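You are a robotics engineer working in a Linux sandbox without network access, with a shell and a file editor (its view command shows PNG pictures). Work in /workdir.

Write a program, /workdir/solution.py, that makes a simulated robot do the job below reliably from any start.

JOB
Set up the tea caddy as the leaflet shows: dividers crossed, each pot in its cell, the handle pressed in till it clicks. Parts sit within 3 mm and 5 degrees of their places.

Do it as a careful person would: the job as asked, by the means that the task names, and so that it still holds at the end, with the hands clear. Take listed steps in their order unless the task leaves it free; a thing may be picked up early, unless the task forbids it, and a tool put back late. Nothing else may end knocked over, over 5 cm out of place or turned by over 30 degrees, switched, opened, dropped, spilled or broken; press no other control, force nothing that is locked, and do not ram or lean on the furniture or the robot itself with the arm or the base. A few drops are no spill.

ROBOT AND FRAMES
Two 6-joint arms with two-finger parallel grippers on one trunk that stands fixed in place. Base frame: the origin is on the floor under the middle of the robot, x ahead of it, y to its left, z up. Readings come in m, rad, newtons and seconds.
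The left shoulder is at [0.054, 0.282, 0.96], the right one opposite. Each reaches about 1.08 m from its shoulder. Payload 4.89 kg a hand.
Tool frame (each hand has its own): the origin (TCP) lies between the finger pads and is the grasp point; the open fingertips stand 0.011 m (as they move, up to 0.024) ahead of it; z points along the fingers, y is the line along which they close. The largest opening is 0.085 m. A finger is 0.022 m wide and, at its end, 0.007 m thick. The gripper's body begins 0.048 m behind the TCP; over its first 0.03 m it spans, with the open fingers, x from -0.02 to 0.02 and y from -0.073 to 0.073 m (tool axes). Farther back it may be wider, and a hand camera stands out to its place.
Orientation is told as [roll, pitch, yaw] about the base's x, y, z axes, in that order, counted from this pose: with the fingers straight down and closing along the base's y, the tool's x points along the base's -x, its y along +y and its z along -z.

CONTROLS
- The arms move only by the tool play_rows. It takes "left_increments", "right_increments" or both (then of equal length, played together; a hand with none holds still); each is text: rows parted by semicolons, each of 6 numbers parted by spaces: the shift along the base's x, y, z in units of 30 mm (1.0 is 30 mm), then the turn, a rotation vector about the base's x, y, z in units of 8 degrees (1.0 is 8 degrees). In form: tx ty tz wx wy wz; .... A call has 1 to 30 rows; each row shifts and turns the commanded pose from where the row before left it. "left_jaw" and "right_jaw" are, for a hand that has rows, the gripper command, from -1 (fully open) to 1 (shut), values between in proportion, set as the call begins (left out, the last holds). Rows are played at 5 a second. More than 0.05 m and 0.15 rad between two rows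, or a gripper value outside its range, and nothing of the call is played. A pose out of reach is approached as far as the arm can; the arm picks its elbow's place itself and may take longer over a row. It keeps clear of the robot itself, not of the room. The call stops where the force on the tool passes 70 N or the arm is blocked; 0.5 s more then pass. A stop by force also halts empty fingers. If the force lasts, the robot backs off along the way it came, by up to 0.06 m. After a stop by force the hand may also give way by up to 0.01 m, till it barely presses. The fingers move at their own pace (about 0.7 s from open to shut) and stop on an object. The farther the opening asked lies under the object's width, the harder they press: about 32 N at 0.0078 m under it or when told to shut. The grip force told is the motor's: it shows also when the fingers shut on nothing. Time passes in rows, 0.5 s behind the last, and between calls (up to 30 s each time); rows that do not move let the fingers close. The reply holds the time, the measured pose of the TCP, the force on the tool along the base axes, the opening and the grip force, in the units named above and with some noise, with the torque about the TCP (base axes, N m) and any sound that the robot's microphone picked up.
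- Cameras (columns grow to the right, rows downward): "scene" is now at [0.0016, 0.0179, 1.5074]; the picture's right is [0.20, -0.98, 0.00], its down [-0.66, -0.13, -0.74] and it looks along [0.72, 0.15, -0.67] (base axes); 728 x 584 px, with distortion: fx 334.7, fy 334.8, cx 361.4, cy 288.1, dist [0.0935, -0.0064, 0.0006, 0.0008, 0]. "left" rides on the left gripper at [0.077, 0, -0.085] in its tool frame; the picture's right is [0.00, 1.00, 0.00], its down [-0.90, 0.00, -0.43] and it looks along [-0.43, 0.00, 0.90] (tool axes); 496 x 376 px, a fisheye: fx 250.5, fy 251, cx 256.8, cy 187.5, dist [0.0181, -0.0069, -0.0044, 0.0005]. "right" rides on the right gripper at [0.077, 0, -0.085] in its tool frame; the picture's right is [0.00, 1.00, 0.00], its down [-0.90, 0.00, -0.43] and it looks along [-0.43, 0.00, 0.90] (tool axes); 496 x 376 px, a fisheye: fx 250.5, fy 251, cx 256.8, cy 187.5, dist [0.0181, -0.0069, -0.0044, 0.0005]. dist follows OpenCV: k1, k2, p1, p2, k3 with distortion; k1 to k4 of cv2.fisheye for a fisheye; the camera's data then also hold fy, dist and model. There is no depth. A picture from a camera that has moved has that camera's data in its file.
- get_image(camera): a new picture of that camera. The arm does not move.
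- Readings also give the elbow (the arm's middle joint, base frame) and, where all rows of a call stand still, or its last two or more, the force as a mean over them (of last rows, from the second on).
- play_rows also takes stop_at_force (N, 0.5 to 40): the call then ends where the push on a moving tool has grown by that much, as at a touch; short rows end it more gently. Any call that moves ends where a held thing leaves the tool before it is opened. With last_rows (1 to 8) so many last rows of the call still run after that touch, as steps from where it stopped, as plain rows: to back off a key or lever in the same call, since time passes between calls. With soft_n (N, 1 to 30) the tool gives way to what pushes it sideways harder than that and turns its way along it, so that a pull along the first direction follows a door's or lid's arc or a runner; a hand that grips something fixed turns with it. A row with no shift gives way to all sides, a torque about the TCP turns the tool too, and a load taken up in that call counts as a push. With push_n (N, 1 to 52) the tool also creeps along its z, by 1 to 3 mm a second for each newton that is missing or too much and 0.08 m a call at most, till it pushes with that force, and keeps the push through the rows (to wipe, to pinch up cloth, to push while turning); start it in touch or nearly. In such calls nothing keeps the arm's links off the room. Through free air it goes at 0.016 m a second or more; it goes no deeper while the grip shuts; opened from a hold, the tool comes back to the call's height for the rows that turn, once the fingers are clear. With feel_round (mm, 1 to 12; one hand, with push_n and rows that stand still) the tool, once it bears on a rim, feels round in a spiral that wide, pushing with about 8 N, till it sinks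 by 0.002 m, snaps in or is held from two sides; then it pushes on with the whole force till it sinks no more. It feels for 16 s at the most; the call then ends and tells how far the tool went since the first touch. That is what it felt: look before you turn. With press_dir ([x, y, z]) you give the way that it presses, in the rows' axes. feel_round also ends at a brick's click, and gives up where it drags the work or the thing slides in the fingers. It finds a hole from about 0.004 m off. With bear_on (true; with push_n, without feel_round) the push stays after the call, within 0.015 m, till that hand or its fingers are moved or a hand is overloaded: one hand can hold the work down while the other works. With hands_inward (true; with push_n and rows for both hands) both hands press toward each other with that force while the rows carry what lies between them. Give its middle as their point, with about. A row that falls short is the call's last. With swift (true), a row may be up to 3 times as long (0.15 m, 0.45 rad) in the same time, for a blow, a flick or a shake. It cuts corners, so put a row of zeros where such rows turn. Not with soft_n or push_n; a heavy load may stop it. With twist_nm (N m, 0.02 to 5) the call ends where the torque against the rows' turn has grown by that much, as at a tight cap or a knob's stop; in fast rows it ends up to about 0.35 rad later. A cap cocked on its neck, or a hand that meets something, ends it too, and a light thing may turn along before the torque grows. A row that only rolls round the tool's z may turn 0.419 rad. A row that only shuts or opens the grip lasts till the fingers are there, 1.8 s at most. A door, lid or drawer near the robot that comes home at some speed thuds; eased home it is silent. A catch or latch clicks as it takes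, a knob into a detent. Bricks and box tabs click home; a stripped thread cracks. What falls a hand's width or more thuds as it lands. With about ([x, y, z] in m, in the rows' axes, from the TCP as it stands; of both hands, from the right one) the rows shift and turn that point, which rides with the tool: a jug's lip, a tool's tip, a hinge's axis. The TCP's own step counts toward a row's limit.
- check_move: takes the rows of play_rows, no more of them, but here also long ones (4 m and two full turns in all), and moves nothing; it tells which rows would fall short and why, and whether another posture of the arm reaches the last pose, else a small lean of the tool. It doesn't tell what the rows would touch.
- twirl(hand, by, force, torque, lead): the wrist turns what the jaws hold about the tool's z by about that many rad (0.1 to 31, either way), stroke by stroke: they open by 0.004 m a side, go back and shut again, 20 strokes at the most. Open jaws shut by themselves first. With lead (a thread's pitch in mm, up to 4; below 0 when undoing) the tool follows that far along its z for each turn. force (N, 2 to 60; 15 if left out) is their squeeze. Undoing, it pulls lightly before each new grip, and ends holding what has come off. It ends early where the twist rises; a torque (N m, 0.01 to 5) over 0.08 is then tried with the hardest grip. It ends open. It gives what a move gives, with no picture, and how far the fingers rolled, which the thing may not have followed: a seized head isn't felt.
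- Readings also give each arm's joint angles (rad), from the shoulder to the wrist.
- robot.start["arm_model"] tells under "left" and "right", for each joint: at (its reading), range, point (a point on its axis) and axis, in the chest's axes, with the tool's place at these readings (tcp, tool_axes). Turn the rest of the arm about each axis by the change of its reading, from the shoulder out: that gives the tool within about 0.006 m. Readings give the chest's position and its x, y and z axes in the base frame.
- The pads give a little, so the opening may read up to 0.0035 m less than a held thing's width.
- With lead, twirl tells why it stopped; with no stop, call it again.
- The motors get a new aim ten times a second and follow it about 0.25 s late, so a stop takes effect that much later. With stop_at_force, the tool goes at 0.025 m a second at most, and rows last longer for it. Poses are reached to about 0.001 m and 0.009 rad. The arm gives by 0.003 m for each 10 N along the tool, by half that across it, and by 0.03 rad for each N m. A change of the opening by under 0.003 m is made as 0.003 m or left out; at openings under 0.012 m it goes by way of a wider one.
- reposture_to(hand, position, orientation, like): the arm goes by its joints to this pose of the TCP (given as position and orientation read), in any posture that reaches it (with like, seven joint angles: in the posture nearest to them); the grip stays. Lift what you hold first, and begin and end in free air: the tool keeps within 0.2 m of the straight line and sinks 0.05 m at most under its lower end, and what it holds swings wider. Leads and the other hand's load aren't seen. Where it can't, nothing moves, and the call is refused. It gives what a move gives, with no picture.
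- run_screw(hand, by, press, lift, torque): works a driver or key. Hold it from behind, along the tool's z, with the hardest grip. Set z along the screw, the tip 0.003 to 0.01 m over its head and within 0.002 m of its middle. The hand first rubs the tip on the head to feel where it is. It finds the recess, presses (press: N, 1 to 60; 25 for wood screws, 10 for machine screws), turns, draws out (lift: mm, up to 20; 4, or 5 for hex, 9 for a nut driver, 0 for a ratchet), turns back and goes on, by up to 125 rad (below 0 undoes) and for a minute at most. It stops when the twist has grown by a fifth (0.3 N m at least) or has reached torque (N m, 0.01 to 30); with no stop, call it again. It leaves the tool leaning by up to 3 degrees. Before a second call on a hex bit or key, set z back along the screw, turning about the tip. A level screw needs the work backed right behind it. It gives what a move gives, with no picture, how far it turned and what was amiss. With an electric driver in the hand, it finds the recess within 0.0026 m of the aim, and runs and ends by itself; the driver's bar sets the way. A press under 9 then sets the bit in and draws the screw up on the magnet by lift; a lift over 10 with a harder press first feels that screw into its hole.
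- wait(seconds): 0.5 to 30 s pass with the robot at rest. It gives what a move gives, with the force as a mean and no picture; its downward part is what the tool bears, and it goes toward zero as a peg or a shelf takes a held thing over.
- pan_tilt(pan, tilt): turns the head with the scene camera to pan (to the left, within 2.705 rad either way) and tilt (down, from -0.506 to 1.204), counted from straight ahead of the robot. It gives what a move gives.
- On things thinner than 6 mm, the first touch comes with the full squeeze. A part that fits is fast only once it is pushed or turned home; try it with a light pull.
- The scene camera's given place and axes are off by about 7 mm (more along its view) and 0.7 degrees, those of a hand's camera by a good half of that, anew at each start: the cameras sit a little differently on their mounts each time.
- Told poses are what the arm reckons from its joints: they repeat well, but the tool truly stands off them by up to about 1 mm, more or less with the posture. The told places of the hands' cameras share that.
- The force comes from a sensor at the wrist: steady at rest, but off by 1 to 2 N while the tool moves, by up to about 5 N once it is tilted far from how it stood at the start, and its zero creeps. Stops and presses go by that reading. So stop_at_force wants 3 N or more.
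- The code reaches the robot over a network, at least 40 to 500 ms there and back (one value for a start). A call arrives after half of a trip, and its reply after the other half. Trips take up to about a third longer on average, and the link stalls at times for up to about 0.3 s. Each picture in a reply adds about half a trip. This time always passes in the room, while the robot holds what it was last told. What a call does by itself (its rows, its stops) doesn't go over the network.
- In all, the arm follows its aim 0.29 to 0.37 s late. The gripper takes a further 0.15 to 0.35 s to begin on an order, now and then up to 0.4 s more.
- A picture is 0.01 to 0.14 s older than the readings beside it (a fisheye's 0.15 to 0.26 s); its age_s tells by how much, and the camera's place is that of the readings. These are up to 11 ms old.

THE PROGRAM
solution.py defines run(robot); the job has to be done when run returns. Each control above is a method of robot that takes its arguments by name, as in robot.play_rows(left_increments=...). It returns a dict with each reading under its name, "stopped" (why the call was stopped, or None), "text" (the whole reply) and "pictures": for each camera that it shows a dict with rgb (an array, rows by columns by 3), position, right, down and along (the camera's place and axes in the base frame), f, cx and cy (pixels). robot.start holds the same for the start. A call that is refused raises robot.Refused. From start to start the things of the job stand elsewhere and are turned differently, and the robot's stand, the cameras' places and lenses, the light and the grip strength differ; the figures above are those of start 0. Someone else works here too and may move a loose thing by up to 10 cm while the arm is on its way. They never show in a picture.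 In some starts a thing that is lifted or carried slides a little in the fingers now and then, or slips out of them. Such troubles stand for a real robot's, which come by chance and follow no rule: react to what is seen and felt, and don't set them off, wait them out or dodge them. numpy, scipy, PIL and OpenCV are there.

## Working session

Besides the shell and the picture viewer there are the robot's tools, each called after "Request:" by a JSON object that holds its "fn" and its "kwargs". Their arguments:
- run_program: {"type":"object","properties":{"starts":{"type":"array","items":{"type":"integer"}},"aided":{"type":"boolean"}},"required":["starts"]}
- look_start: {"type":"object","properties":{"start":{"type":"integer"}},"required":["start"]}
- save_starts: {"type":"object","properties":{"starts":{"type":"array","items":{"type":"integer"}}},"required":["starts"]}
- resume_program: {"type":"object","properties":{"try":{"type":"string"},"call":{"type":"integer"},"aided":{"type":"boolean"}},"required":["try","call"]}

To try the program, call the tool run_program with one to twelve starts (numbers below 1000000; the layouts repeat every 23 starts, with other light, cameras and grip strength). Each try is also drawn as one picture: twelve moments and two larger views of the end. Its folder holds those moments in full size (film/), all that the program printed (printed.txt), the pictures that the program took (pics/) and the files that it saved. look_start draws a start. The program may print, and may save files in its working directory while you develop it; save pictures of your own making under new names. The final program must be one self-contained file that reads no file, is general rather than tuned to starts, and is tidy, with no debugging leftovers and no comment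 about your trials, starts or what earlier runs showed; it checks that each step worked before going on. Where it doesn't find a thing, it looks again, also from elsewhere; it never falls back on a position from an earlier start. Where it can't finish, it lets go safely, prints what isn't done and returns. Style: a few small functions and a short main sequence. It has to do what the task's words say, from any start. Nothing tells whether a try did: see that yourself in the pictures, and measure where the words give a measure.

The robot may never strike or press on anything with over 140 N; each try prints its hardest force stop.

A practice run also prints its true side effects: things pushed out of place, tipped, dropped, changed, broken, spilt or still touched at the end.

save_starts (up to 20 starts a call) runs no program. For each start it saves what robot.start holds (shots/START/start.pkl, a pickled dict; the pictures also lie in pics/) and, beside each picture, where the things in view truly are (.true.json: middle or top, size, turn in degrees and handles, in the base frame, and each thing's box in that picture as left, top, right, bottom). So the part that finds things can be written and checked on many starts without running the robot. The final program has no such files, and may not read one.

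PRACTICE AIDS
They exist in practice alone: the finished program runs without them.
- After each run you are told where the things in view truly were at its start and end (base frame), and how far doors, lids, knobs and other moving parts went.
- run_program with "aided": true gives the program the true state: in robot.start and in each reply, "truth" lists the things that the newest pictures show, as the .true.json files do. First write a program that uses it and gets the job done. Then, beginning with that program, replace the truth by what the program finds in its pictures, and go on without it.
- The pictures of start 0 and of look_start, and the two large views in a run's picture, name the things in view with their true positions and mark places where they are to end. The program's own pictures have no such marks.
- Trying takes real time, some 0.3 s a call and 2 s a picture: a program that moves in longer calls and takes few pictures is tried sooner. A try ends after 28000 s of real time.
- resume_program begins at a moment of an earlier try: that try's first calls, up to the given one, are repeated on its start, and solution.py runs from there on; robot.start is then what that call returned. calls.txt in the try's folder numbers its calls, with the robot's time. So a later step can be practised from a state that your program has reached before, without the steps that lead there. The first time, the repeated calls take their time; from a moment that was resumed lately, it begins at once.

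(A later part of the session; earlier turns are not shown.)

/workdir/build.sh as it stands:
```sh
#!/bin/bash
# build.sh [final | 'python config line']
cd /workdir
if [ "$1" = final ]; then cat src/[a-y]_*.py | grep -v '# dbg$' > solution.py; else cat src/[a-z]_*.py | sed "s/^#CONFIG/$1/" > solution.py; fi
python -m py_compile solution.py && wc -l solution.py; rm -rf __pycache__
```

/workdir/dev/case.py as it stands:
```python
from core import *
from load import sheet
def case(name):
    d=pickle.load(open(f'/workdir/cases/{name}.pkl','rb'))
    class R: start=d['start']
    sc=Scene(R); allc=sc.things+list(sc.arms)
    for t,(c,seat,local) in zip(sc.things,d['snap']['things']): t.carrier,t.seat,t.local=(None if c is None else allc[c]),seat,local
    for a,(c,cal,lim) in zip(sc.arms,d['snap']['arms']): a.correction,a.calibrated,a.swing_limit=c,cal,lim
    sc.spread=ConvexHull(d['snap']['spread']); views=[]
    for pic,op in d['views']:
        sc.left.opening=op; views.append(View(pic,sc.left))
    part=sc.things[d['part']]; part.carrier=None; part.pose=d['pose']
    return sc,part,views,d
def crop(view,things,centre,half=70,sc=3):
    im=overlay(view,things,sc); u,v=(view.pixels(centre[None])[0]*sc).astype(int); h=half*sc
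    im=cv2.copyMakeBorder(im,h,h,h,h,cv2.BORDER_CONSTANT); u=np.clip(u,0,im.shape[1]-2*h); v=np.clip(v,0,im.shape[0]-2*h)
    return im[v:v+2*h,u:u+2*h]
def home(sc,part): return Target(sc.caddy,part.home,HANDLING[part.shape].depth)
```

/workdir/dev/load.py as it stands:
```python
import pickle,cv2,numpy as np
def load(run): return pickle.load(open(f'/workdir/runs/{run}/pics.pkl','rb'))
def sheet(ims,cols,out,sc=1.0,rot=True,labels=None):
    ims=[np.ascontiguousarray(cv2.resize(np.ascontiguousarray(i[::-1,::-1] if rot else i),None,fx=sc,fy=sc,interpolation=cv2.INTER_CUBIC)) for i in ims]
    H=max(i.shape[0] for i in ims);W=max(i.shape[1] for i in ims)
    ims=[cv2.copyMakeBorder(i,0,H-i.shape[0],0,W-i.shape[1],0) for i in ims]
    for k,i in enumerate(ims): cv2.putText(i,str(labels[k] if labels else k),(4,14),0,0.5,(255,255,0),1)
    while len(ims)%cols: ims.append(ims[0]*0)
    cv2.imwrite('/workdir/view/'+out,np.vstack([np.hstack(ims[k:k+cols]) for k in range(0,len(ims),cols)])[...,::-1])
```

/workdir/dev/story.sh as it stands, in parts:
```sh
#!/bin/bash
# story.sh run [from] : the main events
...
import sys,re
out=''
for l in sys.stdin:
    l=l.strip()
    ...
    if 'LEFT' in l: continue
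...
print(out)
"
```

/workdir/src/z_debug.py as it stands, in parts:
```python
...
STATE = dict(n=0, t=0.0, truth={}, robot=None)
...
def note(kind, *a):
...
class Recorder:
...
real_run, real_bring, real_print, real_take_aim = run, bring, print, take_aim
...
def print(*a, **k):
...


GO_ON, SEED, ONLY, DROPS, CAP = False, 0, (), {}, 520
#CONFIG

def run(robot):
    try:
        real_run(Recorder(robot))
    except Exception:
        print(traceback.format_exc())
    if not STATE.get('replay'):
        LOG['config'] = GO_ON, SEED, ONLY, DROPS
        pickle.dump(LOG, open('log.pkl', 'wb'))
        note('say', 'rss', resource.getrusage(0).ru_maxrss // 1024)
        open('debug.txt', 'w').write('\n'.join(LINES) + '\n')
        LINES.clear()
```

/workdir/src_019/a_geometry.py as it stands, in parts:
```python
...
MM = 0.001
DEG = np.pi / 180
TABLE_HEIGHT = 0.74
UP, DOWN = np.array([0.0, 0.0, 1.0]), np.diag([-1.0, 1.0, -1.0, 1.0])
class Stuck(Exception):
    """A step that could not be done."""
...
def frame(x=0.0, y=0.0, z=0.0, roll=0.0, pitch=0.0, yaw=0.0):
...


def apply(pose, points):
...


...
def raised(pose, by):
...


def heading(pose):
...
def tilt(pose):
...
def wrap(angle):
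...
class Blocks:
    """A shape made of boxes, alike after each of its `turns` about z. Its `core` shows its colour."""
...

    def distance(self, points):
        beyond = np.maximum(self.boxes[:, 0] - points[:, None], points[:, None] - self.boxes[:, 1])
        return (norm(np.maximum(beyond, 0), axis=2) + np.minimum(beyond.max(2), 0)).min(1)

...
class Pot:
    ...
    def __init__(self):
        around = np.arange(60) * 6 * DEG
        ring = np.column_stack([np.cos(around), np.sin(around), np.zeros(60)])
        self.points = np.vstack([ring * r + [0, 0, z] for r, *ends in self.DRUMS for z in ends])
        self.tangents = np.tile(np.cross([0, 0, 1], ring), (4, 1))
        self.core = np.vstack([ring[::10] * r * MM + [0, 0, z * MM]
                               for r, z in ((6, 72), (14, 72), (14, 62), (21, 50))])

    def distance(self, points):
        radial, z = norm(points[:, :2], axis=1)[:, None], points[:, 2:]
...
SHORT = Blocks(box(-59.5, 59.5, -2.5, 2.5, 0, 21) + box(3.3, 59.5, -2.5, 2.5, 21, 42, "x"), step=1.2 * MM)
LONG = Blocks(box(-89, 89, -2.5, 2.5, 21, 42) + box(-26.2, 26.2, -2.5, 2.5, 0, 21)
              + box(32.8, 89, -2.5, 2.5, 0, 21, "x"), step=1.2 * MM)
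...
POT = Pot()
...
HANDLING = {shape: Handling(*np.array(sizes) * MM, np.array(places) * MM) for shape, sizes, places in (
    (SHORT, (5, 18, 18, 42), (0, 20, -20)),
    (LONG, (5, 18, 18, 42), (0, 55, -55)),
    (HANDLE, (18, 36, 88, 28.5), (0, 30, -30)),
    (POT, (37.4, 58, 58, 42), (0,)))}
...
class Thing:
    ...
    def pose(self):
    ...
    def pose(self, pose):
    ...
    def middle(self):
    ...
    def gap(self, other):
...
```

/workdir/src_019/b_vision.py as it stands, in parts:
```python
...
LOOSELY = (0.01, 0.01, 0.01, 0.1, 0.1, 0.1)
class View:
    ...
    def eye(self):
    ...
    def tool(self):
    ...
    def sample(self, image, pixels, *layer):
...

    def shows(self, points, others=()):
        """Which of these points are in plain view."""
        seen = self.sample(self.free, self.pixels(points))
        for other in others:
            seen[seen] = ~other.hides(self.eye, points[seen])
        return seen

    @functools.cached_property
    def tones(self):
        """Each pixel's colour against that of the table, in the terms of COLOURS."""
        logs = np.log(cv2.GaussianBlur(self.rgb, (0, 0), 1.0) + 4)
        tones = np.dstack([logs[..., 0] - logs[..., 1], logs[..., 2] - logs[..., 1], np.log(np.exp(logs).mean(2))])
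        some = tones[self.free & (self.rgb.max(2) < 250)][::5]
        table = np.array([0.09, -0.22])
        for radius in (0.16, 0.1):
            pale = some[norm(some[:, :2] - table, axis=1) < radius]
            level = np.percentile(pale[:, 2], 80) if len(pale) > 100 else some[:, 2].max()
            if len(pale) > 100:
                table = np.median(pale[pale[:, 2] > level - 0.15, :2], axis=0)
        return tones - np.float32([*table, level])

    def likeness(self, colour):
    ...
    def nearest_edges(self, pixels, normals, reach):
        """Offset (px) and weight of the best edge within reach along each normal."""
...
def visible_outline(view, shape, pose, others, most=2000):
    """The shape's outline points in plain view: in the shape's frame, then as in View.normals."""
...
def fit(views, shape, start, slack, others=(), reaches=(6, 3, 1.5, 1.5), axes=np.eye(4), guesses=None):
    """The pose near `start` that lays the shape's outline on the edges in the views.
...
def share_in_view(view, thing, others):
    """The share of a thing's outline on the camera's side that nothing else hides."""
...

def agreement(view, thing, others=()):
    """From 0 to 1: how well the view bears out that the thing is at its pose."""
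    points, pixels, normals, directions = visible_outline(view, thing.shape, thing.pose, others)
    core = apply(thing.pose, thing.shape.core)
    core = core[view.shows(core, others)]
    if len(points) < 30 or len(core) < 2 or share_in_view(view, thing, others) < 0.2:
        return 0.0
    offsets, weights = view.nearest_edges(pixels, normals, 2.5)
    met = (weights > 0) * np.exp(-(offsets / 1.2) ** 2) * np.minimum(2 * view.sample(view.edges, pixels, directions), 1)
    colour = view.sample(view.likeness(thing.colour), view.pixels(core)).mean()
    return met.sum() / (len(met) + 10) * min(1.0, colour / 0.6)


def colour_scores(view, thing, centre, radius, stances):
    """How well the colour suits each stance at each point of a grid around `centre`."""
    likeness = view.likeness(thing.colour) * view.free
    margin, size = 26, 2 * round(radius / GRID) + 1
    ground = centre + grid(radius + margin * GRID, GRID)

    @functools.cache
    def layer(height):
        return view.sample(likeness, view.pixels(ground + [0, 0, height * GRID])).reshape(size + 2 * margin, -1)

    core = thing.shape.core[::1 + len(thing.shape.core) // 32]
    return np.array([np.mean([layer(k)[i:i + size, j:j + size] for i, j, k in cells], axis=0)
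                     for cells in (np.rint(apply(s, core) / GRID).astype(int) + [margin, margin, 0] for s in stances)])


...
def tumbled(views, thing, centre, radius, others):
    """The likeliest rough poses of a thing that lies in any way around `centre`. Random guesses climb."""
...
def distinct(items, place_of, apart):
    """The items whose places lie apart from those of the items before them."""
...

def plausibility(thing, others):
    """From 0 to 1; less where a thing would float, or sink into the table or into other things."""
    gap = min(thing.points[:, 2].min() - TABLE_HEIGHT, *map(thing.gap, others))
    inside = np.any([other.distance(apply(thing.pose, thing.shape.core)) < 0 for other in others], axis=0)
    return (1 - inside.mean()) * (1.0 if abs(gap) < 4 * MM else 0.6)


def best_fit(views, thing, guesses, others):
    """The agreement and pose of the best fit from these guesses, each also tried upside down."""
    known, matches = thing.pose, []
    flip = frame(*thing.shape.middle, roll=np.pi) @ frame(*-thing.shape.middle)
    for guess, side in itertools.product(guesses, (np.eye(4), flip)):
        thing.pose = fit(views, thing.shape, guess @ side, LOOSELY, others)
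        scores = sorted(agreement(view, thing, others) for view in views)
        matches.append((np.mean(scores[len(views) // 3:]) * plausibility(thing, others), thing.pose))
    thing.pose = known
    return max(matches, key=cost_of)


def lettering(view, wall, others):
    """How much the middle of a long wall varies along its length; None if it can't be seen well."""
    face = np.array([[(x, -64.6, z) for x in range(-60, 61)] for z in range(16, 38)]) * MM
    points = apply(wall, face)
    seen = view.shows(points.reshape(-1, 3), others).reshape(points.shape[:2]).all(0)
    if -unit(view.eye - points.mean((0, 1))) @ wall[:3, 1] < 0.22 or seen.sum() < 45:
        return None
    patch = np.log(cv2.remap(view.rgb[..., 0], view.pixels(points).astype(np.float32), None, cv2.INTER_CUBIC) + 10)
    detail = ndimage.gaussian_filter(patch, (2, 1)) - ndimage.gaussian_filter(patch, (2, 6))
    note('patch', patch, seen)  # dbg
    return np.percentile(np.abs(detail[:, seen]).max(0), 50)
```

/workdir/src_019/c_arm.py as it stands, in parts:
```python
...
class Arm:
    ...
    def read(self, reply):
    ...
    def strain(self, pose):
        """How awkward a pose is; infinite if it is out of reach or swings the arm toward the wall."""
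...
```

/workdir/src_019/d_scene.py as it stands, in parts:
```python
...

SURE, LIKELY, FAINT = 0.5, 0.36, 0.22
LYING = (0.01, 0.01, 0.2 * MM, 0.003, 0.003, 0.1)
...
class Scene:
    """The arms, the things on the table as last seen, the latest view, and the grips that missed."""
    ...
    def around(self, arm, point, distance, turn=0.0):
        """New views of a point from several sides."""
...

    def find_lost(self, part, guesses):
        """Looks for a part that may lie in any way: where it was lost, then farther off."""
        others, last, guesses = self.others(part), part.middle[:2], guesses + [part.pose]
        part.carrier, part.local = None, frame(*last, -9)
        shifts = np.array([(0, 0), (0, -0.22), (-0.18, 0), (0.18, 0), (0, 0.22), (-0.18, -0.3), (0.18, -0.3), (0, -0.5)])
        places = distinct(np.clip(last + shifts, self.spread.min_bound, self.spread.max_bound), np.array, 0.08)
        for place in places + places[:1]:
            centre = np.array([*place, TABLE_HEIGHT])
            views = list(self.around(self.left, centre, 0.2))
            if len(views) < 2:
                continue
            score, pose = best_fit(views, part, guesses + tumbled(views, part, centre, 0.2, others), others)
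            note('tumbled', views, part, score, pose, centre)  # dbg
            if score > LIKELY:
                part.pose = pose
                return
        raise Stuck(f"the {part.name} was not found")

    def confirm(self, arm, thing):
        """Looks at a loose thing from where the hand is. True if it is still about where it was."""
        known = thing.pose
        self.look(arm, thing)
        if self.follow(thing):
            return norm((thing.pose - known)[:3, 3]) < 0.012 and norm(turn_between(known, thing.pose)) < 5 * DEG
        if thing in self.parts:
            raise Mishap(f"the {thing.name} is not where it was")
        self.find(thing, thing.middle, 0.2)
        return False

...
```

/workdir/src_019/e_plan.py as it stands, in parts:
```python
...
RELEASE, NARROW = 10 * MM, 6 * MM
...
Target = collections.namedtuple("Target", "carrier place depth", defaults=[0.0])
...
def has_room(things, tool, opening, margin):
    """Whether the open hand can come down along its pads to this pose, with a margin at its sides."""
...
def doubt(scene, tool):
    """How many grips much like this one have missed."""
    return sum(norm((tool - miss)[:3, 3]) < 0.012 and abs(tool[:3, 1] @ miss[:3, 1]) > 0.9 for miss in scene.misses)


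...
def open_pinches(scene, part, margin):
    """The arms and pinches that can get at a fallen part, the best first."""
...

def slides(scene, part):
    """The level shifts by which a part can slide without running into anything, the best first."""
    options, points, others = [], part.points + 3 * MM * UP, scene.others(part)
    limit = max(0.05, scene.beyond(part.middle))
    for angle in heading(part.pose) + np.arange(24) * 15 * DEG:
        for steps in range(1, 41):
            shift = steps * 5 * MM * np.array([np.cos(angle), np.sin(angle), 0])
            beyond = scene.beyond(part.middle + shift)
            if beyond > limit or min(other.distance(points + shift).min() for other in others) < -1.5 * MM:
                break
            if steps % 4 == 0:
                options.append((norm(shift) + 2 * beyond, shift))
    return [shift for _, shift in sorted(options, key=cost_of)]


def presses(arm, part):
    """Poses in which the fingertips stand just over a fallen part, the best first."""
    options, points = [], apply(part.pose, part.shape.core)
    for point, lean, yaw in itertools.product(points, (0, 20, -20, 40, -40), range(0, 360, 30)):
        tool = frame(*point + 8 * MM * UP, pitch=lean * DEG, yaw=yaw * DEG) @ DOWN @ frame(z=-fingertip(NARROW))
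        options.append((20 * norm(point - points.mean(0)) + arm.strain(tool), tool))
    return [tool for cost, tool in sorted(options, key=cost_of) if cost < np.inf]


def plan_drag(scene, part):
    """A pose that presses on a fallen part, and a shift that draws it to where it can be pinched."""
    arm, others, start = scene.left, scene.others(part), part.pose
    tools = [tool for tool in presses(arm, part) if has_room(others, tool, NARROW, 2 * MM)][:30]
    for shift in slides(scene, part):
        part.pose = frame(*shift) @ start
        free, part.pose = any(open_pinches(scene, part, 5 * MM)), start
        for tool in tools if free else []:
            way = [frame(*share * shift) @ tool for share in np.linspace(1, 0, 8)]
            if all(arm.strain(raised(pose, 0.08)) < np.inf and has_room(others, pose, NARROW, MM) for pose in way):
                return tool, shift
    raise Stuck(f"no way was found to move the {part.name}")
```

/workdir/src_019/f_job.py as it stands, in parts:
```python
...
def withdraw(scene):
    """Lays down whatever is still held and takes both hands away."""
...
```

```bash
cd /workdir/dev && cat > t7.py <<'E'
from case import *
import glob,os
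def met(view,thing,others):
    points, pixels, normals, directions = visible_outline(view, thing.shape, thing.pose, others)
    if not len(points): return points,np.zeros(0)
    offsets, weights = view.nearest_edges(pixels, normals, 2.5)
    return points,(weights > 0) * np.exp(-(offsets / 1.2) ** 2) * np.minimum(2 * view.sample(view.edges, pixels, directions), 1)
for f in sorted(glob.glob('/workdir/cases/*.pkl')):
    n=os.path.basename(f)[:-4]; sc,part,views,d=case(n)
    if part.shape not in (SHORT,LONG): continue
    tr=min((t for k,t in d['truth'].items() if 'divider' in k and 'rack' not in k),key=lambda t:norm(np.array(t['centre'])-part.middle))
    flip = frame(*part.shape.middle, roll=np.pi) @ frame(*-part.shape.middle)
    tl=np.degrees(tilt(part.pose)); known=abs(tr['tilt']-90)>4
    if known and abs(tl-tr['tilt'])>abs(180-tl-tr['tilt']): part.pose=part.pose@flip; w='WRONG'
    else: w='ok' if known else '?'
    others=sc.others(part); P=part.pose; o=[]
    for side in (np.eye(4),flip):
        part.pose=P@side; ms=[met(v,part,others) for v in views]
        pts=np.vstack([m[0] for m in ms]); m=np.hstack([m[1] for m in ms])
        own=np.abs(part.shape.distance(apply(flip,pts)))>0.5*MM
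        near=np.min(np.abs(np.abs(pts[:,:1])-([0] if part.shape is SHORT else [29.5*MM])),axis=1)<3.5*MM
        o.append('n%3d %.2f | all %.3f pool %5.0f'%(near.sum(),m[near].mean(),np.mean([agreement(v,part,others) for v in views]),(m-0.4).sum()))
    print(n,part.name[:5],'tilt %3d'%tr['tilt'],'%-5s'%w,*o,sep='  ')
E
python t7.py
```

```text
017_start18_0043  secon  tilt   8  ok     n263 0.65 | all 0.685 pool   453  n176 0.34 | all 0.651 pool   379
018_start17_0030  first  tilt  98  ok     n228 0.65 | all 0.744 pool   537  n266 0.18 | all 0.657 pool   419
018_start17_0050  secon  tilt   0  WRONG  n235 0.23 | all 0.502 pool   136  n146 0.40 | all 0.548 pool   180
018_start19_0029  first  tilt  90  ?      n260 0.66 | all 0.765 pool   625  n275 0.33 | all 0.710 pool   541
018_start19_0050  secon  tilt  62  ok     n254 0.78 | all 0.805 pool   519  n248 0.26 | all 0.699 pool   383
018_start20_0030  first  tilt   0  ok     n279 0.52 | all 0.656 pool   403  n224 0.21 | all 0.591 pool   327
018_start20_0051  secon  tilt  60  ok     n300 0.55 | all 0.656 pool   463  n258 0.23 | all 0.609 pool   377
018_start20_0068  secon  tilt  60  ok     n310 0.57 | all 0.657 pool   464  n269 0.31 | all 0.617 pool   388
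018_start20_0085  secon  tilt  60  ok     n310 0.59 | all 0.664 pool   477  n269 0.27 | all 0.610 pool   376
018_start20_0102  secon  tilt  60  ok     n310 0.56 | all 0.659 pool   466  n270 0.27 | all 0.610 pool   376
018_start20_0119  secon  tilt  60  ok     n310 0.59 | all 0.681 pool   503  n269 0.29 | all 0.638 pool   420
018_start20_0135  secon  tilt  60  ok     n310 0.56 | all 0.665 pool   472  n269 0.28 | all 0.622 pool   391
018_start20_0410  long   tilt  90  ?      n583 0.58 | all 0.604 pool   561  n605 0.30 | all 0.540 pool   391
018_start21_0068  first  tilt  23  ok     n284 0.57 | all 0.736 pool   632  n236 0.16 | all 0.689 pool   531
018_start21_0131  secon  tilt   0  ok     n277 0.47 | all 0.728 pool   575  n193 0.20 | all 0.713 pool   521
018_start21_0203  long   tilt  90  ?      n563 0.66 | all 0.731 pool   877  n595 0.36 | all 0.662 pool   705
019_start10_0029  first  tilt   0  ok     n265 0.58 | all 0.747 pool   591  n185 0.33 | all 0.724 pool   538
019_start10_0065  secon  tilt  90  ?      n290 0.65 | all 0.711 pool   552  n299 0.25 | all 0.640 pool   432
019_start10_0111  secon  tilt   0  WRONG  n262 0.49 | all 0.733 pool   534  n171 0.36 | all 0.724 pool   506
019_start10_0157  secon  tilt 180  ok     n133 0.36 | all 0.649 pool   336  n258 0.27 | all 0.605 pool   306
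019_start10_0204  secon  tilt   0  ok     n263 0.56 | all 0.749 pool   576  n183 0.40 | all 0.736 pool   537
019_start10_0274  long   tilt  90  ?      n620 0.58 | all 0.690 pool   751  n596 0.36 | all 0.638 pool   615
019_start10_0324  long   tilt   0  ok     n208 0.43 | all 0.678 pool   611  n295 0.35 | all 0.688 pool   585
019_start17_0029  first  tilt  15  ok     n237 0.62 | all 0.747 pool   590  n174 0.25 | all 0.712 pool   512
019_start17_0084  secon  tilt  90  ?      n245 0.71 | all 0.784 pool   657  n293 0.27 | all 0.705 pool   539
019_start17_0131  secon  tilt   0  ok     n263 0.55 | all 0.709 pool   516  n177 0.27 | all 0.694 pool   461
019_start17_0150  secon  tilt  68  ok     n243 0.70 | all 0.704 pool   326  n245 0.27 | all 0.597 pool   215
019_start17_0166  secon  tilt  67  ok     n227 0.70 | all 0.715 pool   325  n240 0.24 | all 0.601 pool   213
019_start19_0029  first  tilt   0  ok     n266 0.65 | all 0.720 pool   553  n187 0.47 | all 0.697 pool   500
019_start19_0064  secon  tilt   0  ok     n195 0.60 | all 0.782 pool   589  n131 0.34 | all 0.770 pool   545
019_start19_0134  long   tilt  83  ok     n485 0.63 | all 0.697 pool   783  n509 0.43 | all 0.658 pool   688
019_start19_0184  long   tilt   0  WRONG  n224 0.41 | all 0.638 pool   622  n324 0.32 | all 0.676 pool   594
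019_start19_0235  long   tilt 170  ok     n569 0.56 | all 0.602 pool   533  n451 0.24 | all 0.542 pool   368
019_start19_0303  long   tilt  10  ok     n472 0.57 | all 0.703 pool   767  n577 0.26 | all 0.628 pool   602
019_start3_0029  first  tilt   0  ok     n263 0.72 | all 0.769 pool   608  n182 0.37 | all 0.722 pool   527
019_start3_0067  secon  tilt  90  ?      n293 0.73 | all 0.736 pool   620  n301 0.29 | all 0.660 pool   485
019_start3_0112  secon  tilt   0  ok     n236 0.55 | all 0.746 pool   547  n149 0.39 | all 0.742 pool   515
019_start3_0181  long   tilt  90  ?      n555 0.57 | all 0.625 pool   583  n533 0.34 | all 0.576 pool   453
019_start3_0227  long   tilt   0  WRONG  n224 0.46 | all 0.732 pool   681  n333 0.33 | all 0.720 pool   644
019_start3_0279  long   tilt 170  ok     n551 0.63 | all 0.627 pool   580  n352 0.30 | all 0.574 pool   414
019_start3_0332  long   tilt   0  WRONG  n224 0.46 | all 0.683 pool   667  n332 0.35 | all 0.712 pool   626
```

```bash
cd /workdir && python - <<'E'
def sub(f, a, b):
    s=open(f).read(); assert s.count(a)==1,(f,a,s.count(a)); open(f,'w').write(s.replace(a,b))
A,B,C,D,P,J,Z=['src/'+n for n in ('a_geometry.py','b_vision.py','c_arm.py','d_scene.py','e_plan.py','f_job.py','z_debug.py')]
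sub(A,'''    def distance(self, points):
        beyond =''','''    @functools.cached_property
    def inner(self):
        """Points 2 mm under the surface."""
        return Blocks(self.boxes + [[2 * MM], [-2 * MM]]).points[::3]

    def distance(self, points):
        beyond =''')
sub(A,'''                               for r, z in ((6, 72), (14, 72), (14, 62), (21, 50))])
''','''                               for r, z in ((6, 72), (14, 72), (14, 62), (21, 50))])
        self.inner = self.middle + 0.9 * (self.points - self.middle)
''')
s=open(B).read()
i=s.index('def agreement'); j=s.index('def colour_scores')
s=s[:i]+'''def matched(view, thing, others):
    """A thing's outline points in plain view, and from 0 to 1 how well each lies on an edge."""
    points, pixels, normals, directions = visible_outline(view, thing.shape, thing.pose, others)
    if not len(points):
        return points, np.zeros(0)
    offsets, weights = view.nearest_edges(pixels, normals, 2.5)
    return points, (weights > 0) * np.exp(-(offsets / 1.2) ** 2) * np.minimum(2 * view.sample(view.edges, pixels, directions), 1)


def agreement(view, thing, others=()):
    """From 0 to 1: how well the view bears out that the thing is at its pose."""
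    met, core = matched(view, thing, others)[1], apply(thing.pose, thing.shape.core)
    core = core[view.shows(core, others)]
    if len(met) < 30 or len(core) < 2 or share_in_view(view, thing, others) < 0.2:
        return 0.0
    colour = view.sample(view.likeness(thing.colour), view.pixels(core)).mean()
    return met.sum() / (len(met) + 10) * min(1.0, colour / 0.6)


'''+s[j:]
i=s.index('def plausibility'); j=s.index('def lettering')
s=s[:i]+'''def plausibility(thing, others):
    """1 if a thing rests on something; less if it would float, or sink into the table or another thing."""
    inner = apply(thing.pose, thing.shape.inner)
    floats = min(thing.points[:, 2].min() - TABLE_HEIGHT, *map(thing.gap, others)) > 4 * MM
    sinks = min(inner[:, 2].min() - TABLE_HEIGHT, *(other.distance(inner).min() for other in others)) < -1.5 * MM
    return 0.7 if floats or sinks else 1.0


def notch_agreement(views, divider, others):
    """How well the views bear out a divider's notches, which alone tell which way up it is."""
    points, met = map(np.concatenate, zip(*(matched(view, divider, others) for view in views)))
    met = met[(abs(points - divider.shape.middle)[:, ::2] < [40 * MM, 20.9 * MM]).all(1)]
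    return met.sum() / (len(met) + 10) * plausibility(divider, others)


def best_fit(views, thing, guesses, others):
    """Gives a thing the best fit from these guesses, each also tried upside down. Returns the agreement."""
    sides, matches = (np.eye(4), frame(*thing.shape.middle, roll=np.pi) @ frame(*-thing.shape.middle)), []
    for guess, side in itertools.product(guesses, sides):
        thing.pose = fit(views, thing.shape, guess @ side, LOOSELY, others)
        scores = sorted(agreement(view, thing, others) for view in views)
        matches.append((np.mean(scores[len(views) // 3:]) * plausibility(thing, others), thing.pose))
    score, best = max(matches, key=cost_of)
    ways_up = []
    for side in sides[:2 if thing.shape in (SHORT, LONG) else 1]:
        thing.pose = best @ side
        ways_up.append((notch_agreement(views, thing, others), thing.pose))
    thing.pose = max(ways_up, key=cost_of)[1]
    return score


'''+s[j:]
open(B,'w').write(s)
sub(D,'''            score, pose = best_fit(views, part, guesses + tumbled(views, part, centre, 0.2, others), others)
            note('tumbled', views, part, score, pose, centre)  # dbg
            if score > LIKELY:
                part.pose = pose
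                return
''','''            score = best_fit(views, part, guesses + tumbled(views, part, centre, 0.2, others), others)
            note('tumbled', views, part, score, part.pose, centre)  # dbg
            if score > LIKELY:
                return
''')
sub(D,'''        part.carrier, part.local = None, frame(*last, -9)
        shifts''','''        shifts''')
sub(D,'''            centre = np.array([*place, TABLE_HEIGHT])
''','''            centre, part.carrier, part.local = np.array([*place, TABLE_HEIGHT]), None, frame(*last, -9)
''')
E
cd dev; cat > t7.py <<'E'
from case import *
import glob,os
for f in sorted(glob.glob('/workdir/cases/*.pkl')):
    n=os.path.basename(f)[:-4]; sc,part,views,d=case(n); others=sc.others(part)
    if part.shape not in (SHORT,LONG): print(n,part.name[:5],plausibility(part,others),end='; '); continue
    tr=min((t for k,t in d['truth'].items() if 'divider' in k and 'rack' not in k),key=lambda t:norm(np.array(t['centre'])-part.middle))
    flip = frame(*part.shape.middle, roll=np.pi) @ frame(*-part.shape.middle)
    tl=np.degrees(tilt(part.pose)); known=abs(tr['tilt']-90)>4
    if known and abs(tl-tr['tilt'])>abs(180-tl-tr['tilt']): part.pose=part.pose@flip
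    P=part.pose; o=[]
    for side in (np.eye(4),flip):
        part.pose=P@side; o.append('%.2f%s'%(notch_agreement(views,part,others),'' if plausibility(part,others)==1 else '!'))
    print(n[2:],*o,end='; ')
sc,part,views,d=case('018_start17_0050'); print('\n',{k:(t['centre'],t['yaw'],t['tilt']) for k,t in d['truth'].items() if 'divider' in k},part.middle)
E
python t7.py; python v2.py 018_start17_0050 019_start17_0150
```

```text
7_start18_0043 0.67 0.34; 8_start17_0030 0.69 0.15; 8_start17_0050 0.26 0.27; 018_start17_0070 handl 1.0; 018_start17_0088 handl 1.0; 8_start19_0029 0.63 0.25; 8_start19_0050 0.73 0.26; 018_start19_0071 handl 1.0; 018_start19_0157 sugar 1.0; 018_start19_0222 coffe 1.0; 8_start20_0030 0.49 0.21; 8_start20_0051 0.54 0.22; 8_start20_0068 0.55 0.32; 8_start20_0085 0.59 0.29; 8_start20_0102 0.55 0.25; 8_start20_0119 0.56 0.29; 8_start20_0135 0.56 0.29; 018_start20_0376 handl 1.0; 8_start20_0410 0.59 0.33; 018_start20_0481 sugar 1.0; 018_start20_0510 sugar 1.0; 018_start20_0526 sugar 1.0; 8_start21_0068 0.54 0.16; 8_start21_0131 0.43 0.22; 018_start21_0168 handl 1.0; 8_start21_0203 0.66 0.35; 018_start21_0304 sugar 1.0; 018_start21_0318 sugar 0.7; 018_start21_0332 sugar 1.0; 018_start21_0340 sugar 0.7; 018_start21_0348 sugar 0.7; 018_start21_0356 sugar 0.7; 018_start21_0364 sugar 0.7; 018_start21_0370 sugar 0.7; 018_start21_0378 sugar 0.7; 018_start21_0397 tea p 1.0; 018_start21_0471 coffe 1.0; 9_start10_0029 0.57 0.31; 9_start10_0065 0.63 0.21; 9_start10_0111 0.49 0.31; 9_start10_0157 0.14 0.28; 9_start10_0204 0.54 0.37; 019_start10_0242 handl 1.0; 9_start10_0274 0.58 0.35; 9_start10_0324 0.47 0.40; 9_start17_0029 0.55 0.25; 9_start17_0084 0.69 0.23; 9_start17_0131 0.53 0.23; 9_start17_0150 0.65 0.24; 9_start17_0166 0.65 0.24; 9_start19_0029 0.61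 0.45; 9_start19_0064 0.56 0.24; 019_start19_0101 handl 1.0; 9_start19_0134 0.57 0.38; 9_start19_0184 0.47 0.33; 9_start19_0235 0.57 0.23; 9_start19_0303 0.51 0.28; 9_start3_0029 0.70 0.39; 9_start3_0067 0.70 0.25; 9_start3_0112 0.53 0.34; 019_start3_0148 handl 1.0; 9_start3_0181 0.56 0.35; 9_start3_0227 0.56 0.25!; 9_start3_0279 0.64 0.31; 9_start3_0332 0.54 0.26!; 
 {'short divider0': ([0.777, 0.233, 0.751], -11.0, 91), 'short divider1': ([0.799, 0.226, 0.748], 0.0, 90), 'long divider': ([0.784, 0.338, 0.769], -13.0, 0), 'divider rack': ([0.781, 0.327, 0.75], -103.0, 0)} [0.76200604 0.38091467 0.76588188]
```

View /workdir/view/cases.png

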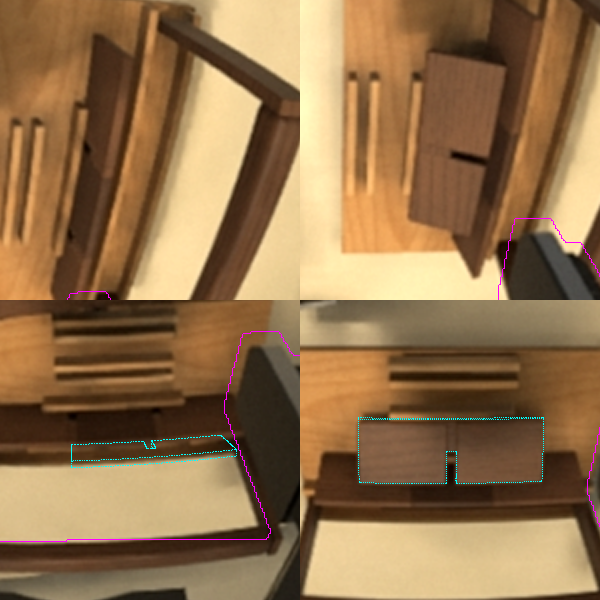

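```bash
cd /workdir && python - <<'E'
def sub(f, a, b):
    s=open(f).read(); assert s.count(a)==1,(f,a,s.count(a)); open(f,'w').write(s.replace(a,b))
A,B,C,D,P,J,Z=['src/'+n for n in ('a_geometry.py','b_vision.py','c_arm.py','d_scene.py','e_plan.py','f_job.py','z_debug.py')]
sub(B,'''    """How well the views bear out a divider's notches, which alone tell which way up it is."""''','''    """The evidence for a divider's notches, which alone tell which way up it is."""''')
sub(B,'def notch_agreement','def notch_evidence'); sub(B,'(notch_agreement(','(notch_evidence(')
sub(B,'return met.sum() / (len(met) + 10) * plausibility(divider, others)','return (met * plausibility(divider, others) - 0.41).sum()')
s=open(D).read(); i=s.index('    def find_lost'); j=s.index('    def confirm')
s=s[:i]+'''    def find_lost(self, part, guesses):
        """Looks for a part that may lie in any way: where it was lost, then farther off."""
        others, last, guesses, best = self.others(part), part.middle[:2], guesses + [part.pose], (0.0, None)
        shifts = np.array([(0, 0), (0, -0.22), (-0.18, 0), (0.18, 0), (0, 0.22), (-0.18, -0.3), (0.18, -0.3), (0, -0.5)])
        places = distinct(np.clip(last + shifts, self.spread.min_bound, self.spread.max_bound), np.array, 0.08)
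        for place in places + places[:1]:
            centre, part.carrier, part.local = np.array([*place, TABLE_HEIGHT]), None, frame(*last, -9)
            views = list(self.around(self.left, centre, 0.2))
            if len(views) > 1:
                score = best_fit(views, part, guesses + tumbled(views, part, centre, 0.2, others), others)
                note('tumbled', views, part, score, part.pose, centre)  # dbg
                best = max(best, (score, part.pose), key=cost_of)
            if best[0] > (SURE if part.shape is POT else CERTAIN):
                break
        if best[0] < LIKELY:
            raise Stuck(f"the {part.name} was not found")
        part.pose = best[1]

'''+s[j:]
s=s.replace('SURE, LIKELY, FAINT = 0.5, 0.36, 0.22','CERTAIN, SURE, LIKELY, FAINT = 0.58, 0.5, 0.36, 0.22')
open(D,'w').write(s)
s=open(P).read(); i=s.index('def slides'); j=s.index('def presses')
s=s[:i]+'''def slides(scene, part):
    """The level ways along which a part can slide freely, as poses with y along them, and their lengths."""
    options, inner, others = [], apply(part.pose, part.shape.inner) + MM * UP, scene.others(part)
    limit = max(0.05, scene.beyond(part.middle))
    for angle in np.arange(24) * 15 * DEG:
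        way = frame(*part.middle, yaw=heading(part.pose) + angle)
        for steps in range(1, 51):
            shift = steps * 4 * MM * way[:3, 1]
            beyond = scene.beyond(part.middle + shift)
            if beyond > limit or min(other.distance(inner + shift).min() for other in others) < 0:
                break
            if steps % 5 == 0:
                options.append((norm(shift) + 2 * beyond + 0.12 * abs(np.cos(angle)) + doubt(scene, way), way, norm(shift)))
    return [option[1:] for option in sorted(options, key=cost_of)]


'''+s[j:]
s=s.replace('''    """A pose that presses on a fallen part, and a shift that draws it to where it can be pinched."""''','''    """A pose that presses on a fallen part, and a shift that draws it to where it can be pinched."""''')
s=s.replace('''    for shift in slides(scene, part):
        part.pose = frame(*shift) @ start
''','''    for way, length in slides(scene, part):
        shift = length * way[:3, 1]
        part.pose = frame(*shift) @ start
''').replace('''            way = [frame(*share * shift) @ tool for share in np.linspace(1, 0, 8)]
            if all(arm.strain(raised(pose, 0.08)) < np.inf and has_room(others, pose, NARROW, MM) for pose in way):
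''','''            poses = [frame(*share * shift) @ tool for share in np.linspace(1, 0, 8)]
            if all(arm.strain(raised(pose, 0.08)) < np.inf and has_room(others, pose, NARROW, MM) for pose in poses):
                scene.misses.append(way)
''').replace('abs(tool[:3, 1] @ miss[:3, 1]) > 0.9','abs(tool[:3, 1] @ miss[:3, 1]) > 0.8').replace('How many grips much like this one have missed.','How many grips or drags much like this one have come to nothing.')
open(P,'w').write(s)
sub(Z,'GO_ON, SEED, ONLY, DROPS, CAP = False, 0, (), {}, 520','GO_ON, SEED, ONLY, DROPS, CAP, RESUME = False, 0, (), {}, 520, None')
sub(Z,'''        real_run(Recorder(robot))
''','''        (resumed if RESUME else real_run)(Recorder(robot))
''')
sub(Z,'''def run(robot):
    try:''','''def resumed(robot):
    d = pickle.load(open(f'/workdir/cases/{RESUME}.pkl', 'rb'))
    now, robot.start = robot.start, d['start']
    sc = Scene(robot); allc = sc.things + list(sc.arms); note('scene', sc)
    for t, (c, seat, local) in zip(sc.things, d['snap']['things']): t.carrier, t.seat, t.local = (None if c is None else allc[c]), seat, local
    for a, (c, cal, lim) in zip(sc.arms, d['snap']['arms']):
        a.correction, a.calibrated, a.swing_limit = c, cal, lim; a.read(now); a.aim = a.pose
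    sc.spread = ConvexHull(d['snap']['spread'])
    part = sc.things[d['part']]; part.carrier = None; part.pose = d['pose']; STATE['part'] = part.name
    real_bring(sc, part, Target(sc.caddy, part.home, HANDLING[part.shape].depth))
    withdraw(sc)


def run(robot):
    try:''')
E
cd dev; sed -i 's/notch_agreement/notch_evidence/; s/%.2f%s/%.0f%s/' t7.py; python t7.py | tr ';' '\n' | awk 'NF==3 && $2 ~ /^-?[0-9]/ {if ($2+0 < $3+12) print}'; python t6.py 018_start17_0030 018_start19_0029 018_start19_0050 019_start17_0150; grep -h TUMBLED ../runs/01[78]_*/debug.txt | grep pot | sed -E 's/.*TUMBLED (\w+).* pot ([0-9.]+).*/\1 \2/' | tr '\n' ';'; sed -n 148,151p ../runs/019_start17/calls.txt | cut -c1-100
```

```text
 8_start17_0050 -29 -11
 9_start10_0157 -23 -27
018_start17_0030 first short divider tilt 97 z 6 plaus 1.00 DRAG [-20.   1.   0.] lean 0 10.5s
018_start19_0029 first short divider tilt 90 z 2 plaus 1.00 DRAG [-40.   2.   0.] lean 0 10.2s
018_start19_0050 second short divider tilt 61 z 29 plaus 1.00 DRAG [-15. -14.  -0.] lean 0 13.6s
019_start17_0150 second short divider tilt 64 z 27 plaus 1.00 STUCK 9.9s
tea 0.71;coffee 0.53;sugar 0.57;milk 0.68;milk 0.54;coffee 0.60;sugar 0.60;coffee 0.59;sugar 0.52;sugar 0.47;sugar 0.53;coffee 0.48;sugar 0.46;sugar 0.38;sugar 0.29;sugar 0.35;sugar 0.35;sugar 0.29;sugar 0.34;sugar 0.34;sugar 0.32;tea 0.62;coffee 0.61;ginger 0.63;148 397.3 s get_image
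149 401.2 s play_rows
150 401.3 s get_image
151 422.4 s play_rows
```

```bash
cd /workdir/dev && cat > t8.py <<'E'
from case import *
for n in sys.argv[1:]:
    sc,part,views,d=case(n); arm=sc.left; others=sc.others(part); start=part.pose
    print(n,'beyond %.3f'%sc.beyond(part.middle),'gaps',[(o.name[:6],round(o.distance(apply(start,part.shape.inner)).min()*1e3,1)) for o in others if o.gap(part)<0.01])
    tools=[t for t in presses(arm,part) if has_room(others,t,NARROW,2*MM)][:30]; print('tools',len(tools))
    for way,length in slides(sc,part):
        ang=np.degrees(wrap(heading(way)-heading(start)))
        if abs(abs(ang)-90)>1: continue
        shift=length*way[:3,1]; part.pose=frame(*shift)@start
        fr=[m for m in (2,3,5) if any(open_pinches(sc,part,m*MM))]; part.pose=start
        ok=sum(all(arm.strain(raised(p,0.08))<np.inf and has_room(others,p,NARROW,MM) for p in [frame(*s*shift)@t for s in np.linspace(1,0,8)]) for t in tools)
        print(round(ang),np.round(shift*1e3),fr,ok)
E
python t8.py 018_start19_0050 019_start17_0150
```

```text
018_start19_0050 beyond 0.000 gaps [('rack', np.float64(2.4)), ('long d', np.float64(-0.2))]
tools 30
019_start17_0150 beyond 0.000 gaps [('rack', np.float64(1.9)), ('long d', np.float64(-0.8))]
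tools 30
```

```bash
cd /workdir && python - <<'E'
def sub(f, a, b):
    s=open(f).read(); assert s.count(a)==1,(f,a,s.count(a)); open(f,'w').write(s.replace(a,b))
P='src/e_plan.py'
sub(P,'''    limit = max(0.05, scene.beyond(part.middle))
''','''    limit, least = max(0.05, scene.beyond(part.middle)), [min(0, other.distance(inner).min() - MM) for other in others]
''')
sub(P,'min(other.distance(inner + shift).min() for other in others) < 0:','any(other.distance(inner + shift).min() < gap for other, gap in zip(others, least)):')
E
cd dev; python t8.py 018_start19_0050 019_start17_0150 | tr '\n' ';'; python t6.py 018_start19_0050 019_start17_0150
```

```text
018_start19_0050 beyond 0.000 gaps [('rack', np.float64(2.4)), ('long d', np.float64(-0.2))];tools 30;90 [20. -1.  0.] [] 29;-90 [-20.   1.  -0.] [] 30;90 [40. -1.  0.] [] 28;-90 [-40.   1.  -0.] [] 30;-90 [-60.   2.  -0.] [2, 3, 5] 30;90 [60. -2.  0.] [] 23;019_start17_0150 beyond 0.000 gaps [('rack', np.float64(1.9)), ('long d', np.float64(-0.8))];tools 30;90 [20. -4.  0.] [] 30;-90 [-20.   4.  -0.] [] 30;90 [39. -9.  0.] [] 30;90 [ 59. -13.   0.] [2, 3] 30;-90 [-39.   9.  -0.] [] 29;90 [ 78. -18.   0.] [2, 3, 5] 29;90 [ 98. -22.   0.] [2, 3, 5] 27;90 [117. -27.   0.] [2, 3, 5] 26;018_start19_0050 second short divider tilt 61 z 29 plaus 1.00 DRAG [-15. -14.  -0.] lean 0 19.3s
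019_start17_0150 second short divider tilt 64 z 27 plaus 1.00 DRAG [ 78. -18.   0.] lean 0 17.2s
```

```bash
cd /workdir && sed -i 's/0.12 \* abs(np.cos(angle))/0.25 * abs(np.cos(angle))/' src/e_plan.py && ./build.sh "RESUME = '019_start17_0150'; CAP = 130"
```

```text
1776 solution.py
```

Request:
{"fn": "resume_program", "kwargs": {"try": "019_start17", "call": 149, "aided": true}}

```text
start 17: the program ran to its end; ended at 869 s after 130 calls; force stops 0; side effects: none; picture: runs/020_start17/film.png
truly, at the start (base frame, m): tea caddy middle [0.82, 0.096, 0.766], turned -95.0 degrees; short divider middle [0.776, 0.303, 0.769], turned -13.0 degrees; short divider middle [0.768, 0.269, 0.769], turned -13.0 degrees; long divider middle [0.784, 0.338, 0.769], turned -13.0 degrees; tea pot middle [0.752, -0.149, 0.777], turned 70.0 degrees; sugar pot middle [0.973, -0.013, 0.777], turned 108.0 degrees; cardamom pot middle [0.859, -0.074, 0.777], turned 163.0 degrees; ginger pot middle [0.688, 0.075, 0.777], turned 18.0 degrees; coffee pot middle [0.869, -0.181, 0.777], turned -8.0 degrees; milk powder pot middle [0.962, 0.188, 0.777], turned 160.0 degrees; caddy handle middle [0.793, 0.376, 0.804], turned -13.0 degrees; divider rack middle [0.781, 0.327, 0.75], turned -103.0 degrees; chai carton middle [0.705, -0.255, 0.751], turned -86.0 degrees; cocoa carton middle [0.783, -0.251, 0.75], turned -95.0 degrees
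truly, at the end (base frame, m): tea caddy middle [0.82, 0.094, 0.766], turned -95.0 degrees; short divider middle [0.808, 0.314, 0.768], turned 167.0 degrees; short divider middle [0.822, 0.123, 0.771], turned -5.0 degrees; long divider middle [0.787, 0.341, 0.769], turned -13.0 degrees; tea pot middle [0.752, -0.149, 0.777], turned 70.0 degrees; sugar pot middle [0.973, -0.013, 0.777], turned 108.0 degrees; cardamom pot middle [0.859, -0.074, 0.777], turned 163.0 degrees; ginger pot middle [0.688, 0.075, 0.777], turned 18.0 degrees; coffee pot middle [0.869, -0.181, 0.777], turned -8.0 degrees; milk powder pot middle [0.962, 0.188, 0.777], turned 160.0 degrees; caddy handle middle [0.794, 0.377, 0.804], turned -13.0 degrees; cocoa carton middle [0.783, -0.251, 0.75], turned -95.0 degrees; divider rack middle [0.783, 0.328, 0.75], turned -103.0 degrees; chai carton middle [0.705, -0.255, 0.751], turned -86.0 degrees; toffee carton middle [0.861, -0.255, 0.75], turned -87.0 degrees; leaflet middle [1.137, 0.12, 0.873], turned -92.0 degrees
truly, parts that move: green mailer left inner wall turns from 90 (shut) to 0 (open) degrees: -0 at the start, -0 to -0 on the way, -0 at the end
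Trying again: the second short divider is not between the fingers.
Traceback (most recent call last):
  File "solution.py", line 1768, in run
    (resumed if RESUME else real_run)(Recorder(robot))
    ~~~~~~~~~~~~~~~~~~~~~~~~~~~~~~~~~^^^^^^^^^^^^^^^^^
  File "solution.py", line 1762, in resumed
    real_bring(sc, part, Target(sc.caddy, part.home, HANDLING[part.shape].depth))
    ~~~~~~~~~~^^^^^^^^^^^^^^^^^^^^^^^^^^^^^^^^^^^^^^^^^^^^^^^^^^^^^^^^^^^^^^^^^^^
  File "solution.py", line 1540, in bring
    known = (advance if known else recover)(scene, part, target)
  File "solution.py", line 1526, in recover
    scene.find_lost(part, [pose_of(target)] + [scene.rack.pose @ slot for slot in [part.slot] if slot is not None])
    ~~~~~~~~~~~~~~~^^^^^^^^^^^^^^^^^^^^^^^^^^^^^^^^^^^^^^^^^^^^^^^^^^^^^^^^^^^^^^^^^^^^^^^^^^^^^^^^^^^^^^^^^^^^^^^^
  File "solution.py", line 926, in find_lost
    views = list(self.around(self.left, centre, 0.2))
  File "solution.py", line 900, in around
    travel(self, arm, pose, opening=0.085)
    ~~~~~~^^^^^^^^^^^^^^^^^^^^^^^^^^^^^^^^
  File "solution.py", line 1068, in travel
    arrived = arm.go(*rise, *over, end, opening=opening, step=0.048)
  File "solution.py", line 774, in go
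    self.read(self.robot.play_rows(**{self.hand + "_increments": text}, **options))
              ~~~~~~~~~~~~~~~~~~~~^^^^^^^^^^^^^^^^^^^^^^^^^^^^^^^^^^^^^^^^^^^^^^^^
  File "solution.py", line 1713, in play_rows
    return self.call('play_rows', **kw)
           ~~~~~~~~~^^^^^^^^^^^^^^^^^^^
  File "solution.py", line 1686, in call
    raise KeyError('CAP reached')
KeyError: 'CAP reached'
```

```bash
cd /workdir; dev/story.sh 020_start17; grep -E "push_n|TOUCH|MOVED" runs/020_start17/debug.txt | sed -E 's/ [0-9.]+s cpu[0-9]+//' | cut -c1-200 | head -24; python - <<'E'
import pickle
L=pickle.load(open('/workdir/runs/020_start17/log.pkl','rb'))
print(L['calls'][2][2]['text'][:900])
E
```

```text
0 DRAG S2 (764.8 314.7 795.9 | 0.00 0.00 30.00) [ 78. -18. 0.]
15 TUMBLED S2 0.77 ( 64.65 -0.12 167.28) middle [787.7 317.9 767.2] truth [(([789., 317., 768.]), 167.0, 67), (([822., 123., 771.]), -5.0, 0)]
15 DRAG S2 (774.4 312.9 796.3 | 0.00 0.00 30.00) [ 21. -34. 0.]
30 TUMBLED S2 0.76 ( 64.48 -0.00 167.39) middle [787.6 318. 767.2] truth [(([789., 317., 768.]), 167.0, 68), (([822., 123., 771.]), -5.0, 0)]
30 DRAG S2 (796.8 304.6 793.6 | 0.00 0.00 30.00) [-34. -21. -0.]
45 TUMBLED S2 0.53 ( 65.88 0.24 167.44) middle [788.2 318.2 766.1] truth [(([789., 317., 768.]), 167.0, 68), (([822., 123., 771.]), -5.0, 0)]
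53 TUMBLED S2 0.51 ( 124.00 -17.48 -176.74) middle [761.4 284.8 774.5] truth [(([789., 317., 768.]), 167.0, 68), (([822., 123., 771.]), -5.0, 0)]
61 TUMBLED S2 0.77 ( -63.66 0.30 -12.80) middle [787.6 317.7 767.7] truth [(([789., 317., 768.]), 167.0, 68), (([822., 123., 771.]), -5.0, 0)]
61 DRAG S2 (797.6 307.9 795.7 | 0.00 0.00 30.00) [ -4. -20. 0.]
76 TUMBLED S2 0.74 ( 65.36 -0.01 167.36) middle [787.8 318.2 766.6] truth [(([789., 317., 768.]), 167.0, 68), (([822., 123., 771.]), -5.0, 0)]
76 DRAG S2 (774.4 313.2 795.8 | 0.00 0.00 30.00) [ 59. -13. 0.]
91 TUMBLED S2 0.78 ( 63.83 -0.17 167.38) middle [798.1 316.1 767.1] truth [(([800., 315., 768.]), 167.0, 67), (([822., 123., 771.]), -5.0, 0)]
91 DRAG S2 (784.8 311.2 796.1 | 0.00 0.00 30.00) [ 59. -13. 0.]
106 TUMBLED S2 0.59 ( 63.86 -10.77 166.34) middle [807.5 314.2 768.9] truth [(([809., 314., 770.]), 165.0, 68), (([822., 123., 771.]), -5.0, 0)]
106 PLAN S2 (left 0.28 w 42) (right 0.06 w 5) (left 0.00 w 5); 112 g 0.0; [112] PRINT the S2 is not between the fingers.
124 TUMBLED S2 0.52 ( 66.28 -0.13 167.44) middle [807. 315. 766.6] truth [(([808., 314., 768.]), 167.0, 68), (([822., 123., 771.]), -5.0, 0)]; [130] PRINT Traceback (most recent call last):
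[3]     TRUTH MOVED short divider0 [780. 319. 768.] 167.0 -> [792. 317. 773.] 165.0 tilt 68
[3]   go l (843.1 297.0 796.8 | 0.00 0.00 29.91) err [ 0.1 -0.8 -4.8] [0. 0. 0.] F [-0.4, -0.6, 1.7] T [-0.03, -0.14, 0.0] w 6.1 0.0 {'push_n': 5, 'press_dir': [0, 0, -1]}  
[5]     TRUTH MOVED short divider0 [792. 318. 774.] 164.0 -> [789. 317. 768.] 167.0 tilt 67
[18]   go l (795.4 279.2 796.5 | 0.23 -0.11 29.97) err [ 0.   0.  -9.1] [0. 0. 0.] F [0.4, 0.2, 1.1] T [-0.03, 0.06, 0.02] w 5.3 0.0 {'push_n': 5, 'press_dir': [0, 0, -1]}  
[33]   go l (763.5 282.6 795.3 | 0.23 0.00 29.68) err [ -0.4  -0.6 -10.5] [0. 0. 0.] F [0.3, 0.7, 1.1] T [-0.11, 0.06, 0.01] w 5.7 0.0 {'push_n': 5, 'press_dir': [0, 0, -1]}  
[64]   go l (792.9 288.0 796.7 | 0.00 -0.29 30.02) err [ 0.2  0.4 -6.8] [ 0. -0. -0.] F [0.2, -0.2, 1.2] T [0.03, 0.0, 0.02] w 6.5 0.0 {'push_n': 5, 'press_dir': [0, 0, -1]}  
[79]     TRUTH MOVED short divider0 [789. 317. 768.] 167.0 -> [801. 316. 771.] 165.0 tilt 69
[79]   go l (832.3 299.7 796.6 | -0.11 0.00 30.08) err [-0.2  0.  -2.5] [ 1. -1. -0.] F [0.4, -0.3, 2.7] T [0.03, 0.07, 0.01] w 7.2 0.0 {'push_n': 5, 'press_dir': [0, 0, -1]}  
[81]     TRUTH MOVED short divider0 [801. 316. 771.] 165.0 -> [800. 315. 768.] 167.0 tilt 67
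[81]     TRUTH MOVED long divider [786. 341. 770.] -13.0 -> [786. 341. 769.] -13.0 tilt 12
[94]     TRUTH MOVED short divider0 [800. 315. 768.] 167.0 -> [810. 314. 770.] 165.0 tilt 69
[94]   go l (843.5 297.7 796.6 | 0.23 -0.23 30.14) err [-0.3  0.2 -4.6] [ 0. -0. -0.] F [-0.9, -0.6, 2.7] T [-0.01, -0.13, 0.01] w 6.1 0.1 {'push_n': 5, 'press_dir': [0, 0, -1]}  
[112]     TRUTH MOVED short divider0 [809. 314. 770.] 165.0 -> [808. 314. 768.] 167.0 tilt 68
time_s: 430.4
left_position: [0.8432, 0.2962, 0.792]
left_orientation: [0.0, 0.0, 0.522]
left_ft_force: [-0.4, -0.6, 1.7]
left_mean force: [-0.31, -0.07, 1.43]
left_wrist_torque: [-0.03, -0.14, 0.0]
left_width: 0.0061
left_grasp_force: 0.0
left_joint angles: [-0.012, 0.913, 0.0, 1.152, 2.066, 1.571, 0.51]
left_elbow: [0.396, 0.4169, 1.2201]
right_position: [0.4248, -0.3346, 1.1022]
right_orientation: [-0.002, 0.006, -0.134]
right_ft_force: [0.4, -0.3, -1.3]
right_mean force: [0.38, -0.43, -1.11]
right_wrist_torque: [0.08, 0.06, 0.0]
right_width: 0.0486
right_grasp_force: 0.0
right_joint angles: [-0.134, -0.337, 0.0, 1.95, 1.607, 1.573, 0.0]
right_elbow: [-0.0781, -0.3941, 1.3608]
left joints allow a turn about the tool's z of: [3.491, -2.443]
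chest position: [0.0, 0.0001, 0.96]
chest axes: [[1.0, 0.0, 0.0], [0.0, 1.0, 0.0], [0.0, 0.0, 1.0]]
head pan, tilt: [0.281, 0.583]
```

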